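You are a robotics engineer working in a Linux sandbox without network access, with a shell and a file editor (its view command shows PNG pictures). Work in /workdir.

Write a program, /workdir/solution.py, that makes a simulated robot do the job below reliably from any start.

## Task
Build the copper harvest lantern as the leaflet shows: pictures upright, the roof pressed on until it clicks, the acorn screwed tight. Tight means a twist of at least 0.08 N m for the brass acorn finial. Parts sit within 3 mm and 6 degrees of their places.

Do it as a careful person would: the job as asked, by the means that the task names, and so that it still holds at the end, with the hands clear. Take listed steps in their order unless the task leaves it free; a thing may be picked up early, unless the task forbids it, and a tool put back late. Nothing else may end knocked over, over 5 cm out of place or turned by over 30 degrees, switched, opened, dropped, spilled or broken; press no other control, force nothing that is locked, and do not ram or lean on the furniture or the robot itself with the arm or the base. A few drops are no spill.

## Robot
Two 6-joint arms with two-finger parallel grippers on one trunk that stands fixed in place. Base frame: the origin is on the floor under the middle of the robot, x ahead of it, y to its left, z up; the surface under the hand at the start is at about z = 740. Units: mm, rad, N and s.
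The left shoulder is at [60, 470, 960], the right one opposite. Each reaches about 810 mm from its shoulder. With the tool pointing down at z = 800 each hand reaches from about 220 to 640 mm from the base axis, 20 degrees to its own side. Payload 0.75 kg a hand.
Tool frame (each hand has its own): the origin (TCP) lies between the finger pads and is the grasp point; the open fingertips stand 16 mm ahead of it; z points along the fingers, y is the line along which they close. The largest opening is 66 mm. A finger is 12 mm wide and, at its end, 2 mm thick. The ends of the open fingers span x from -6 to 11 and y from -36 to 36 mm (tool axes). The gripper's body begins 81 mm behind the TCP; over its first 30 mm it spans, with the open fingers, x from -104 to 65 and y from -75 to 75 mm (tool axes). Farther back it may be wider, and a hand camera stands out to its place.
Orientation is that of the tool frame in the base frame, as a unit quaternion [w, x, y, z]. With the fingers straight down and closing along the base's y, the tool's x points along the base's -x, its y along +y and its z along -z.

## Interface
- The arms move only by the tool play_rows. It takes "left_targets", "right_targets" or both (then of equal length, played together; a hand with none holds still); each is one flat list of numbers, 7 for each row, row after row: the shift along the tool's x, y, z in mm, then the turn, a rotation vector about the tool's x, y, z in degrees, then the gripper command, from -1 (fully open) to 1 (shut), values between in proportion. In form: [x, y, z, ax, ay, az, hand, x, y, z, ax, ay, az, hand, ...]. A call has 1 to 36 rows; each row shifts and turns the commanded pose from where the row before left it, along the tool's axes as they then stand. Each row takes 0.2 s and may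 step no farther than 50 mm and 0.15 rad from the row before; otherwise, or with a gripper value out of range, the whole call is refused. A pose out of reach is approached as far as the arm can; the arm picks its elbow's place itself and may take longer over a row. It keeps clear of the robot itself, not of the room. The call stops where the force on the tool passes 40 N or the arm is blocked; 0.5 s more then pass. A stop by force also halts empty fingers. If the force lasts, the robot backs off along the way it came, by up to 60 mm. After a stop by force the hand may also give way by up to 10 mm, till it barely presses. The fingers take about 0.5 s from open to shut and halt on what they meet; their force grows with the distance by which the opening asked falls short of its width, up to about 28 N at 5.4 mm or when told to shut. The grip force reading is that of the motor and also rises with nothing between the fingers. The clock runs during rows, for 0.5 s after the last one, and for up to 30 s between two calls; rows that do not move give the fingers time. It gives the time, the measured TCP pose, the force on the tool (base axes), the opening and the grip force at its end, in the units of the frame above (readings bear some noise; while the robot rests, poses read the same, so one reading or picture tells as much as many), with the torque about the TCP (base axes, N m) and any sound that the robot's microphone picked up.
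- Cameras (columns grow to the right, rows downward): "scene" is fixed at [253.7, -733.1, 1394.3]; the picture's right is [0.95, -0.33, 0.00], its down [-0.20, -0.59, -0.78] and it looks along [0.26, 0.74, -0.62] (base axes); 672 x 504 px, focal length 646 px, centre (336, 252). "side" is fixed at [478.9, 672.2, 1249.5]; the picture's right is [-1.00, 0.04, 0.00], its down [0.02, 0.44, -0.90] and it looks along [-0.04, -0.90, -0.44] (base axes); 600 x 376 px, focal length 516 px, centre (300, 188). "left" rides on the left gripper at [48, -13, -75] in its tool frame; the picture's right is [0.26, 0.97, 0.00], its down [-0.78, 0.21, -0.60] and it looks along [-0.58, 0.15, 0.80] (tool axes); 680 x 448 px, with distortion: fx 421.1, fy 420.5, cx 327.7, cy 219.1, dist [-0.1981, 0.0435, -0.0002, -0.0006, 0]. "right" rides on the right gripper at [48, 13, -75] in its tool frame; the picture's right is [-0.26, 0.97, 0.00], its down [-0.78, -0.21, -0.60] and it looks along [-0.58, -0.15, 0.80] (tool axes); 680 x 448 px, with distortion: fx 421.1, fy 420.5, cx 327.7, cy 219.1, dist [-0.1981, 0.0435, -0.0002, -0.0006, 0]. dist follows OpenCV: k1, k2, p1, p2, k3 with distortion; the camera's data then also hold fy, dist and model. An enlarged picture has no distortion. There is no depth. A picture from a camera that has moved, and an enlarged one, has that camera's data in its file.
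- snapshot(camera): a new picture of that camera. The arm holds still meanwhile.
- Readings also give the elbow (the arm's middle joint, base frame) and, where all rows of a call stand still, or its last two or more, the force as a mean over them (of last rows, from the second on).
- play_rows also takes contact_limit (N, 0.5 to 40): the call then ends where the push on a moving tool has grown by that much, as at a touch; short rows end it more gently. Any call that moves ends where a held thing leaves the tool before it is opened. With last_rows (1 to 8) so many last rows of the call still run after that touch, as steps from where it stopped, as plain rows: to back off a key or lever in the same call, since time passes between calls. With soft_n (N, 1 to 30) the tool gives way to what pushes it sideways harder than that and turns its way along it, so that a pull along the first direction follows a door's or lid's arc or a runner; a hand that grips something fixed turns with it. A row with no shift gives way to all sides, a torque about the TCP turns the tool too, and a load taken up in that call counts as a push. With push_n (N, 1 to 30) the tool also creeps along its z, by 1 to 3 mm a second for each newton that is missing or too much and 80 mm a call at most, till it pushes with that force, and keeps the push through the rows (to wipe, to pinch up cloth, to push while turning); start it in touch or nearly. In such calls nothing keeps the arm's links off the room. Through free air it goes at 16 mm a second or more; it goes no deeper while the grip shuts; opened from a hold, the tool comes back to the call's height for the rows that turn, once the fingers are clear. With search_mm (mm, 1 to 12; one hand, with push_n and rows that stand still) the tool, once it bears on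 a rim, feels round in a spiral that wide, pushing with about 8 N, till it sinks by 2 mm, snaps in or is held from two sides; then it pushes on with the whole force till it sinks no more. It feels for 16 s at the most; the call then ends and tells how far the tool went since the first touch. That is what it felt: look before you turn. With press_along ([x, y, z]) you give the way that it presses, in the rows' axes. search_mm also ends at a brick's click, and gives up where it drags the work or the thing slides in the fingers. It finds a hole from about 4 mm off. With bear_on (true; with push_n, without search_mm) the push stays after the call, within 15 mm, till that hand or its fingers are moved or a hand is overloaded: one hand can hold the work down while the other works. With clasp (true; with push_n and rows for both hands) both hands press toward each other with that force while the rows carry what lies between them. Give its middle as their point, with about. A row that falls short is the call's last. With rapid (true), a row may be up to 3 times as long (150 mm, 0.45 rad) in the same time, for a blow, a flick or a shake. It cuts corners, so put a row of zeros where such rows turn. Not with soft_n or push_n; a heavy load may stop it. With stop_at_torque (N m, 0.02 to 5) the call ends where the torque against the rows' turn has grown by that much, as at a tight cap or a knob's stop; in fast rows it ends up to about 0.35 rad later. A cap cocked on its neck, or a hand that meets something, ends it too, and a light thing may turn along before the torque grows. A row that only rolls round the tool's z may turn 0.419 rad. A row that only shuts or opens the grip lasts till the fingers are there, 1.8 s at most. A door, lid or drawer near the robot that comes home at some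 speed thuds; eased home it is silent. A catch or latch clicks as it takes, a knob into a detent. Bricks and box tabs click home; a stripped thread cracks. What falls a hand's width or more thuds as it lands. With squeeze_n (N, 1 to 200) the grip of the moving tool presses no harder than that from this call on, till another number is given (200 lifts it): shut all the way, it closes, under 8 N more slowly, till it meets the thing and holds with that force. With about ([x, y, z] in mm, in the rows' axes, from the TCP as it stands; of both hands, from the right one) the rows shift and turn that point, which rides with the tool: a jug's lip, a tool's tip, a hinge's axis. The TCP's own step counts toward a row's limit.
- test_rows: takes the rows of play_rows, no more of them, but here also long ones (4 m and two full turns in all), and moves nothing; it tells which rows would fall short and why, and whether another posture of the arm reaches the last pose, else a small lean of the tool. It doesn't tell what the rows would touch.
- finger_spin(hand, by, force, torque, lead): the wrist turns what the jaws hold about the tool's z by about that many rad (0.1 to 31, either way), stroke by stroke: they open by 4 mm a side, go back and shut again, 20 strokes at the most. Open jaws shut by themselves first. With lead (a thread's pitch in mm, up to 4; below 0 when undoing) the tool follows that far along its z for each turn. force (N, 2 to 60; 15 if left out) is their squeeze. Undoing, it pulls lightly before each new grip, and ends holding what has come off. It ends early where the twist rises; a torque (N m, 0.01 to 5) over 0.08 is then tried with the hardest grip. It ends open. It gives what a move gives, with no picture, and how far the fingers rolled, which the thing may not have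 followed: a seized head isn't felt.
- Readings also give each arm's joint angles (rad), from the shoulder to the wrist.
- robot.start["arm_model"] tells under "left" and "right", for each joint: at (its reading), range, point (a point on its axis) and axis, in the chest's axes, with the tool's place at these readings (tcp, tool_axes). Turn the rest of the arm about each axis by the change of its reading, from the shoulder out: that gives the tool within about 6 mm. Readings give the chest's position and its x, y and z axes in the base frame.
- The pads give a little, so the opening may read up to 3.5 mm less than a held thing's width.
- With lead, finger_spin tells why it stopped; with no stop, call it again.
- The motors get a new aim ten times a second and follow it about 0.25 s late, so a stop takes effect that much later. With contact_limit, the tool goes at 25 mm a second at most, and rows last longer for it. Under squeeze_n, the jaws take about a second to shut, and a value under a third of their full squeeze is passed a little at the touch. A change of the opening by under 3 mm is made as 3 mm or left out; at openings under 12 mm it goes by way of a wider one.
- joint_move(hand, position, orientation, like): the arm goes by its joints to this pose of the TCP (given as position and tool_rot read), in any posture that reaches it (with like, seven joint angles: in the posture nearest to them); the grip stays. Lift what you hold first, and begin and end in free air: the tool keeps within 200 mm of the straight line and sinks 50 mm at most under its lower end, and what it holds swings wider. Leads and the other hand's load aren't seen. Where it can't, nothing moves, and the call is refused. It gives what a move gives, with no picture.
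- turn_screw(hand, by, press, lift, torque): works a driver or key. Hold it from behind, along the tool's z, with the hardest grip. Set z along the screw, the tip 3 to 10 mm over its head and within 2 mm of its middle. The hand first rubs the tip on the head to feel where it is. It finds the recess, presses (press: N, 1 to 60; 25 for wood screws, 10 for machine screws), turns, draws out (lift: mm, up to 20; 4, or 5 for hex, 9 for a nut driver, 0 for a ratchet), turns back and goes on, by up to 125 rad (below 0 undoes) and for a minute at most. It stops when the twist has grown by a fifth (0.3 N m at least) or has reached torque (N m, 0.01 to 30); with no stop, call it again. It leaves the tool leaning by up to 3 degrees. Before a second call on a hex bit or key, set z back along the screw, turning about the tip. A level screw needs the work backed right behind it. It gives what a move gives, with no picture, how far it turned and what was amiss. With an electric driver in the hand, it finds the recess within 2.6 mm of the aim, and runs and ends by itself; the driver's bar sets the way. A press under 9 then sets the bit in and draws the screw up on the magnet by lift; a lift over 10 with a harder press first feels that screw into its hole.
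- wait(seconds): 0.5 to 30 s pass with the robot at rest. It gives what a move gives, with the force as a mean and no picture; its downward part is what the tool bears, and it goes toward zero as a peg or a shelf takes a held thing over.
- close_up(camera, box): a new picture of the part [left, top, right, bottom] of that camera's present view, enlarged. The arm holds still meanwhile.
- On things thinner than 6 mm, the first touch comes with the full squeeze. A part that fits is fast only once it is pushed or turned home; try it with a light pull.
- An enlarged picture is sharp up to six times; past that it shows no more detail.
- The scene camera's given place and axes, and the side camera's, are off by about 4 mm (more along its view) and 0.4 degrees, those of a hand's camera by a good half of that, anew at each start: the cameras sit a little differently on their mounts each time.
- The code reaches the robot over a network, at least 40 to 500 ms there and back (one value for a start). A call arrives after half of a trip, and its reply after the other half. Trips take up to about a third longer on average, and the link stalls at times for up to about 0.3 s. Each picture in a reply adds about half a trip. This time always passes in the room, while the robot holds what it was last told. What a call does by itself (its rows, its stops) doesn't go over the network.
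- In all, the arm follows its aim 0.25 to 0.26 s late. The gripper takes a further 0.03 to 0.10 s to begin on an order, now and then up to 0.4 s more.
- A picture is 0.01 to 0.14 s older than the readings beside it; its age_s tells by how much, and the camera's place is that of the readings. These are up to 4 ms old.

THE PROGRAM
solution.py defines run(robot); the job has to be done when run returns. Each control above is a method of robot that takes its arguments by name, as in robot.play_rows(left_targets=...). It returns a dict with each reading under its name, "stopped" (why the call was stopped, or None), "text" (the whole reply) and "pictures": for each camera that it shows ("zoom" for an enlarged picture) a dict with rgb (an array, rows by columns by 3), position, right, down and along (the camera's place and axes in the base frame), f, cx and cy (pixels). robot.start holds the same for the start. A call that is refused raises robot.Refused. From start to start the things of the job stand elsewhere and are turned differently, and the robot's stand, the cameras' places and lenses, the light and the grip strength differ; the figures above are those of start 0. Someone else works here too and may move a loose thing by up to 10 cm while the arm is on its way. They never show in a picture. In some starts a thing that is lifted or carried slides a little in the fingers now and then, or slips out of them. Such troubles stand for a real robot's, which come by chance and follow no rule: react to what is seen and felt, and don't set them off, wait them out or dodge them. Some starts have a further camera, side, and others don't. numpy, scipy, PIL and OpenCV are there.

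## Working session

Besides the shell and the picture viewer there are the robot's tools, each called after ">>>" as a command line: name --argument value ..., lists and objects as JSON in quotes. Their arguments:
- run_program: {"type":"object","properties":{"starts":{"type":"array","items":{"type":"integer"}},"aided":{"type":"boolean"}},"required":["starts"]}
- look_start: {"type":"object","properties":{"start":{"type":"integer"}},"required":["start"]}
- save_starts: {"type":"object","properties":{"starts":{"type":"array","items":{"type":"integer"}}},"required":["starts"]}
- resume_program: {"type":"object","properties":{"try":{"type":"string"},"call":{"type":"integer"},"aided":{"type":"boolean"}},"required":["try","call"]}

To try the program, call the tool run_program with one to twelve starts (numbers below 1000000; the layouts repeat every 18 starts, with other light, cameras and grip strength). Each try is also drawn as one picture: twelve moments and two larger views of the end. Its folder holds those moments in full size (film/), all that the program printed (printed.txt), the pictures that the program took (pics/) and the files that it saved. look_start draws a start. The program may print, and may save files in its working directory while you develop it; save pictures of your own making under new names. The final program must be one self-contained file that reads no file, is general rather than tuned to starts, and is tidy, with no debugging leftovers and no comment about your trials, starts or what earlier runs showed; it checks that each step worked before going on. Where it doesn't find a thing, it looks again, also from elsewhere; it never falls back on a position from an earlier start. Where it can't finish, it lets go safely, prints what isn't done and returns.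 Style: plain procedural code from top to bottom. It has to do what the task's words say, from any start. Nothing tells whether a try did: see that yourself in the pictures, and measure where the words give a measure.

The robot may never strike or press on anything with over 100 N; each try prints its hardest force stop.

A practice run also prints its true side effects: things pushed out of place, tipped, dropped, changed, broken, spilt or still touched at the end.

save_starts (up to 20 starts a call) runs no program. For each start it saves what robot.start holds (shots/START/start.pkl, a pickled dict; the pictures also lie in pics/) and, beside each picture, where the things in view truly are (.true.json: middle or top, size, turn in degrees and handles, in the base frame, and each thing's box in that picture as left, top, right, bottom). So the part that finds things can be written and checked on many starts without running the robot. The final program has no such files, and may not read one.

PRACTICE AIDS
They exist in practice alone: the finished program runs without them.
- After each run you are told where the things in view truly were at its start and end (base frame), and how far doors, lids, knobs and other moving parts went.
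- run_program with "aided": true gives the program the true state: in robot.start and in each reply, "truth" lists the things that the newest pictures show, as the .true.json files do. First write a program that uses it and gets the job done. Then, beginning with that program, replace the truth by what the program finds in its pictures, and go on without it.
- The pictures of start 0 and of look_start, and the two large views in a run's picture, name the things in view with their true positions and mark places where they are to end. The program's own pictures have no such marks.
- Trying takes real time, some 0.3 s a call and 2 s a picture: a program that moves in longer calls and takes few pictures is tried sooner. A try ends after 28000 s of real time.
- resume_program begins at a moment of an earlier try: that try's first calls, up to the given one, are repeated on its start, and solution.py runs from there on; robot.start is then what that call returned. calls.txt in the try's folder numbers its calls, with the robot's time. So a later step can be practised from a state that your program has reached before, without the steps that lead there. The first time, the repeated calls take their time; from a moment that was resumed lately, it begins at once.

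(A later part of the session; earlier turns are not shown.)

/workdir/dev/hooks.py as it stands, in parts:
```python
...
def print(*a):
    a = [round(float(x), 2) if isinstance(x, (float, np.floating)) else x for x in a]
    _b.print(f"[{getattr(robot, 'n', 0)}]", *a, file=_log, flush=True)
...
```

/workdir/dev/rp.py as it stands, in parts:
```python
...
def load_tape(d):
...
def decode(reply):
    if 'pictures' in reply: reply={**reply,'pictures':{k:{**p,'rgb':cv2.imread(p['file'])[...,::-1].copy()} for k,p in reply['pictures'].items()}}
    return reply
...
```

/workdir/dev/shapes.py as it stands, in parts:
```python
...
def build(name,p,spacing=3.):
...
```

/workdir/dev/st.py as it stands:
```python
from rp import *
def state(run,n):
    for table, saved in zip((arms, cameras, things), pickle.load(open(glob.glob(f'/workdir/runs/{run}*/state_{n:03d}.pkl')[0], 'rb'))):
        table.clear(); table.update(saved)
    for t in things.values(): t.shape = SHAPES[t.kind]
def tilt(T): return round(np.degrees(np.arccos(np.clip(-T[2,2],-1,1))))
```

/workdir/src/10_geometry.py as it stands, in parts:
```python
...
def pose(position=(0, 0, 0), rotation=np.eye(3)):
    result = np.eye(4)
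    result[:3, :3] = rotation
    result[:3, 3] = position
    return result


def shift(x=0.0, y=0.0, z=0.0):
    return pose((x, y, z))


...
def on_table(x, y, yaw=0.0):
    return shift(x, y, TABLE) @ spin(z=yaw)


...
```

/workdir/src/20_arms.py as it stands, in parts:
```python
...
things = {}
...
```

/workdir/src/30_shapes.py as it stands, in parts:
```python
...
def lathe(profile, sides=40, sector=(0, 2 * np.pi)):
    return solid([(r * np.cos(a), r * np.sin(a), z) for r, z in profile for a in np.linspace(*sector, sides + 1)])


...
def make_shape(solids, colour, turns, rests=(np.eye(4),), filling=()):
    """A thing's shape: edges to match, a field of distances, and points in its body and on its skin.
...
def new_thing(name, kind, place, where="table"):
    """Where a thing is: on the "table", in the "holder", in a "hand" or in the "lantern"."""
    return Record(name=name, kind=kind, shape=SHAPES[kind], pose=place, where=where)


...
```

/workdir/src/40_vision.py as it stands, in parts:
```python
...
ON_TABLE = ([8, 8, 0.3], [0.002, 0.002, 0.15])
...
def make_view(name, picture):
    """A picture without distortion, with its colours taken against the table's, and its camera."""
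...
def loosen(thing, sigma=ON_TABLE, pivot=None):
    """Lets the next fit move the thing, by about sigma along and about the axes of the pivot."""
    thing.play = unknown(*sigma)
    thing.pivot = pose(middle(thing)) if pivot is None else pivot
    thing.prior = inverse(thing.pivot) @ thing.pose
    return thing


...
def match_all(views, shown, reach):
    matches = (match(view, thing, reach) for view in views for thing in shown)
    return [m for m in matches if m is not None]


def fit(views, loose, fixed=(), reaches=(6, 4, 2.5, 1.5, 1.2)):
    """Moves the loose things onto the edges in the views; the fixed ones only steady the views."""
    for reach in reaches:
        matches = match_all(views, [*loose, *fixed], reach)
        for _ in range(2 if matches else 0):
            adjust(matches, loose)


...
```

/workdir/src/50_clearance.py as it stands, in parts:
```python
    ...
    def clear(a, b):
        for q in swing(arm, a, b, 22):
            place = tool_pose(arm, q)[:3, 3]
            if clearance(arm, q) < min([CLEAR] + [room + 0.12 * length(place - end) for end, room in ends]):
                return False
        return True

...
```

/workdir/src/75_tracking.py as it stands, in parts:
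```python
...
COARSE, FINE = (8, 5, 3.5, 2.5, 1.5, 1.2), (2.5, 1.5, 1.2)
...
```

View /tmp/m.png

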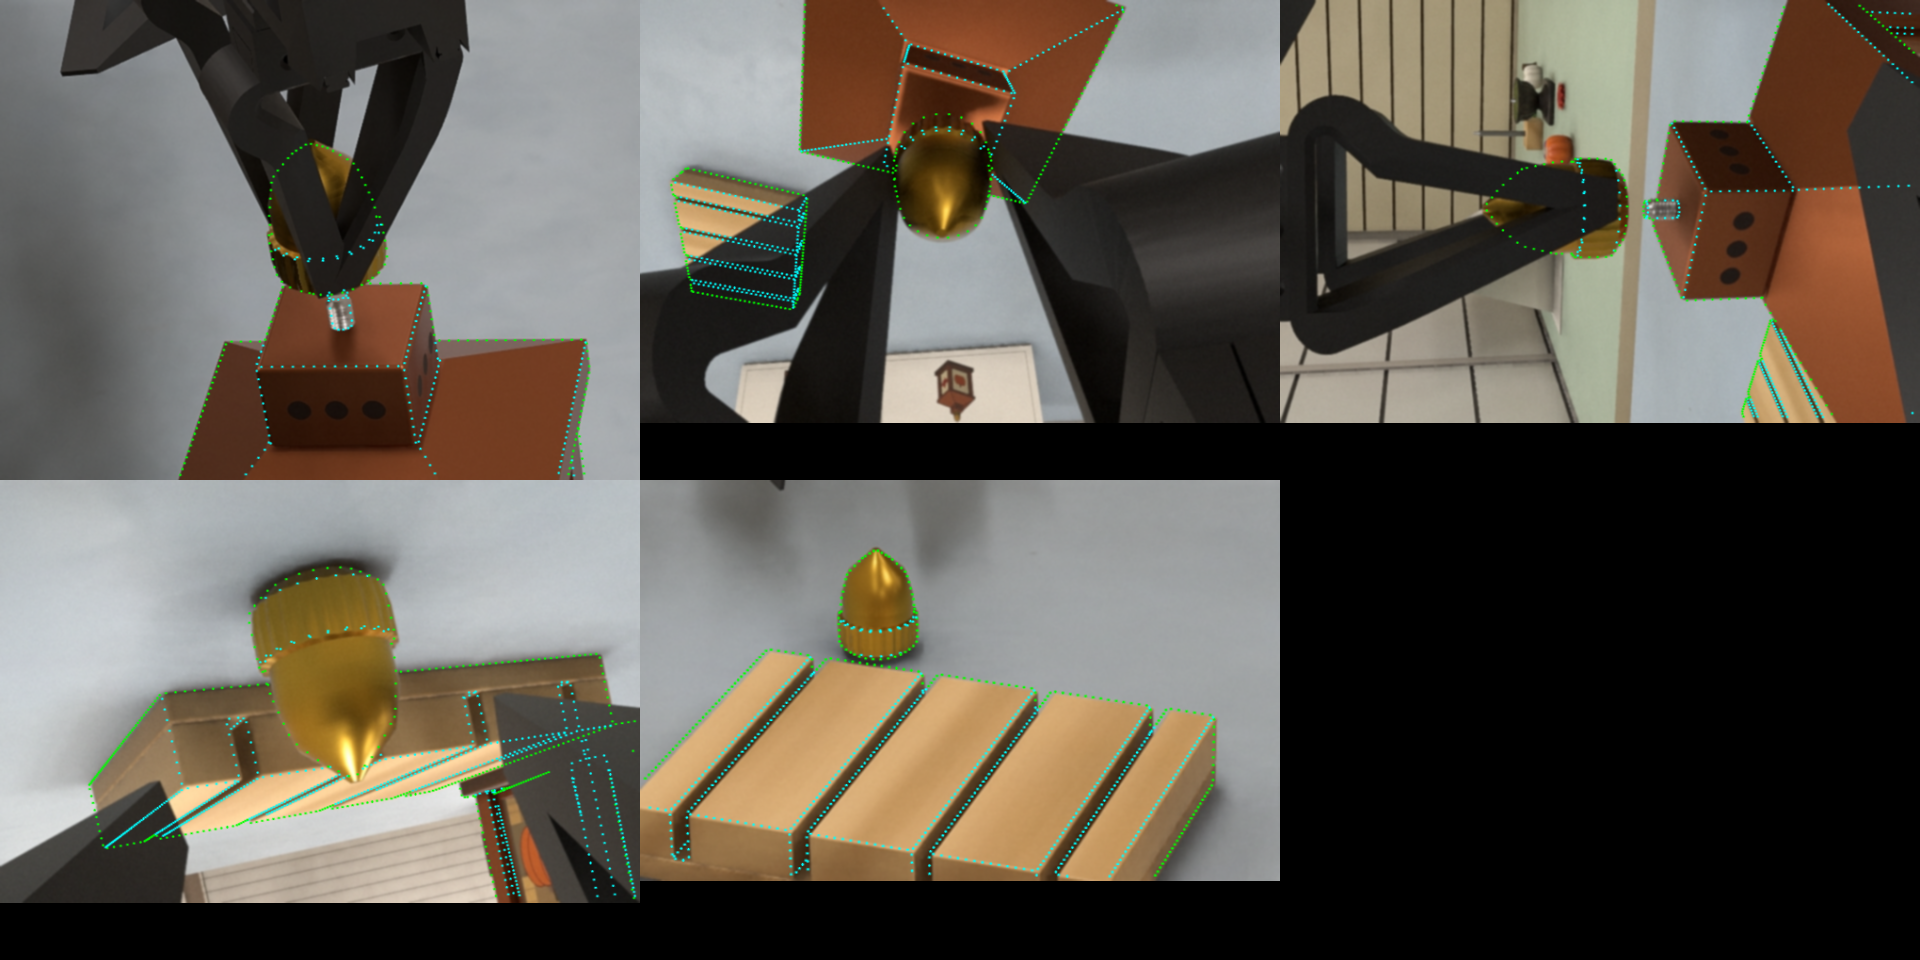

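```bash
cd /workdir/dev; cat > refine.py <<'E'
from st import *
def views(run,ns):
    t=load_tape(run); return [make_view(t[n][1]['camera'],list(decode(t[n][2])['pictures'].values())[0]) for n in ns]
def refine(name,build,p,sets):
    def score(p):
        sh=make_shape(build(p),(0,0,0),0); tot=0
        for T,vs,sig in sets:
            things.clear(); things.update(T); t=T[name]; t.shape=sh
            fit(vs,[loosen(t,sig)],reaches=(1.5,1.2))
            ms=match_all(vs,[t],1.5)
            tot+=sum((m.weight*m.strength*np.exp(-(m.offsets/m.scale/.45)**2)).sum() for m in ms)/sum(m.weight.sum() for m in ms)
        return tot/len(sets)
    p=np.array(p,float); best=score(p); print(best)
    for step in (.8,.5,.3,.15):
        for k in range(len(p)):
            for s in (step,-step):
                q=p.copy(); q[k]+=s; v=score(q)
                if v>best: p,best=q,v; break
        print(p.round(2),round(best,3))
import copy
sets=[]
if sys.argv[1]=='acorn':
    state('020',52); vs=views('020',(50,51,52)); fit(vs,[loosen(things['acorn'])]); sets.append((dict(things),vs,ON_TABLE))
    state('021',22); vs=views('021',(20,21,22)); sets.append((dict(things),vs,([1]*3,[.005]*3)))
    state('018',46); vs=views('020',(5,)); fit(vs,[loosen(things['acorn'])]); sets.append((dict(things),vs,([2,2,.5],[.05]*3)))
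    refine('acorn',lambda p:[lathe([(p[0],0),(p[1],p[2]),(p[1],p[3])],24),lathe([(p[4],p[3]),(p[4],p[5]),(p[6],26.2),(p[7],32),(0,p[8])],24)],[10,13.25,2.7,12.6,12.3,17,10.2,5.2,36],sets)
else:
    state('016',351); F=things['frame']; C=things['candle']; R=things['ring']
    for n in list(things):
        if n not in ('frame','candle'): del things[n]
    T=dict(things); C.pose=F.pose@shift(z=16)
    vs=views('016',(91,92,93,94)); fit(vs,[loosen(F)],reaches=FINE); sets.append((T,vs,([1,1,.01],[.005]*3)))
    vs=views('016',(162,163,165)); fit(vs,[loosen(F)],reaches=FINE); sets.append((T,vs,([1,1,.01],[.005]*3)))
    C2=new_thing('candle','candle',on_table(297.4,-187,0)); vs=views('016',(50,)); things.clear(); fit(vs,[loosen(C2)]); sets.append(({'candle':C2},vs,ON_TABLE))
    refine('candle',lambda p:[lathe([(p[0],0),(p[0],p[1])]),lathe([(1.5,p[1]-1),(p[2],p[3]),(p[4],p[5]),(0,p[6])],16)],[20,73.6,4.4,82,3.4,87.5,94],sets)
E
python3 refine.py acorn & python3 refine.py candle > /tmp/c.txt; wait; cat /tmp/c.txt
```

```text
0.5618948196762851
[ 9.2  13.25  2.7  13.4  12.3  17.   10.2   5.2  36.8 ] 0.596
[ 9.7  13.25  2.7  13.4  12.3  17.5  10.2   5.7  37.3 ] 0.628
[ 9.7  13.25  3.   13.4  12.   17.8  10.5   5.7  37.6 ] 0.657
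[ 9.55 13.25  3.   13.4  12.   17.95 10.5   5.85 37.45] 0.666
0.5230498525337645
[20.  72.8  5.2 81.2  3.4 88.3 94.8] 0.654
[20.  72.3  5.2 81.2  3.4 87.8 94.8] 0.661
[20.  72.3  5.2 81.2  3.4 87.8 94.8] 0.661
[20.   72.3   5.05 81.05  3.55 87.65 94.95] 0.664
```

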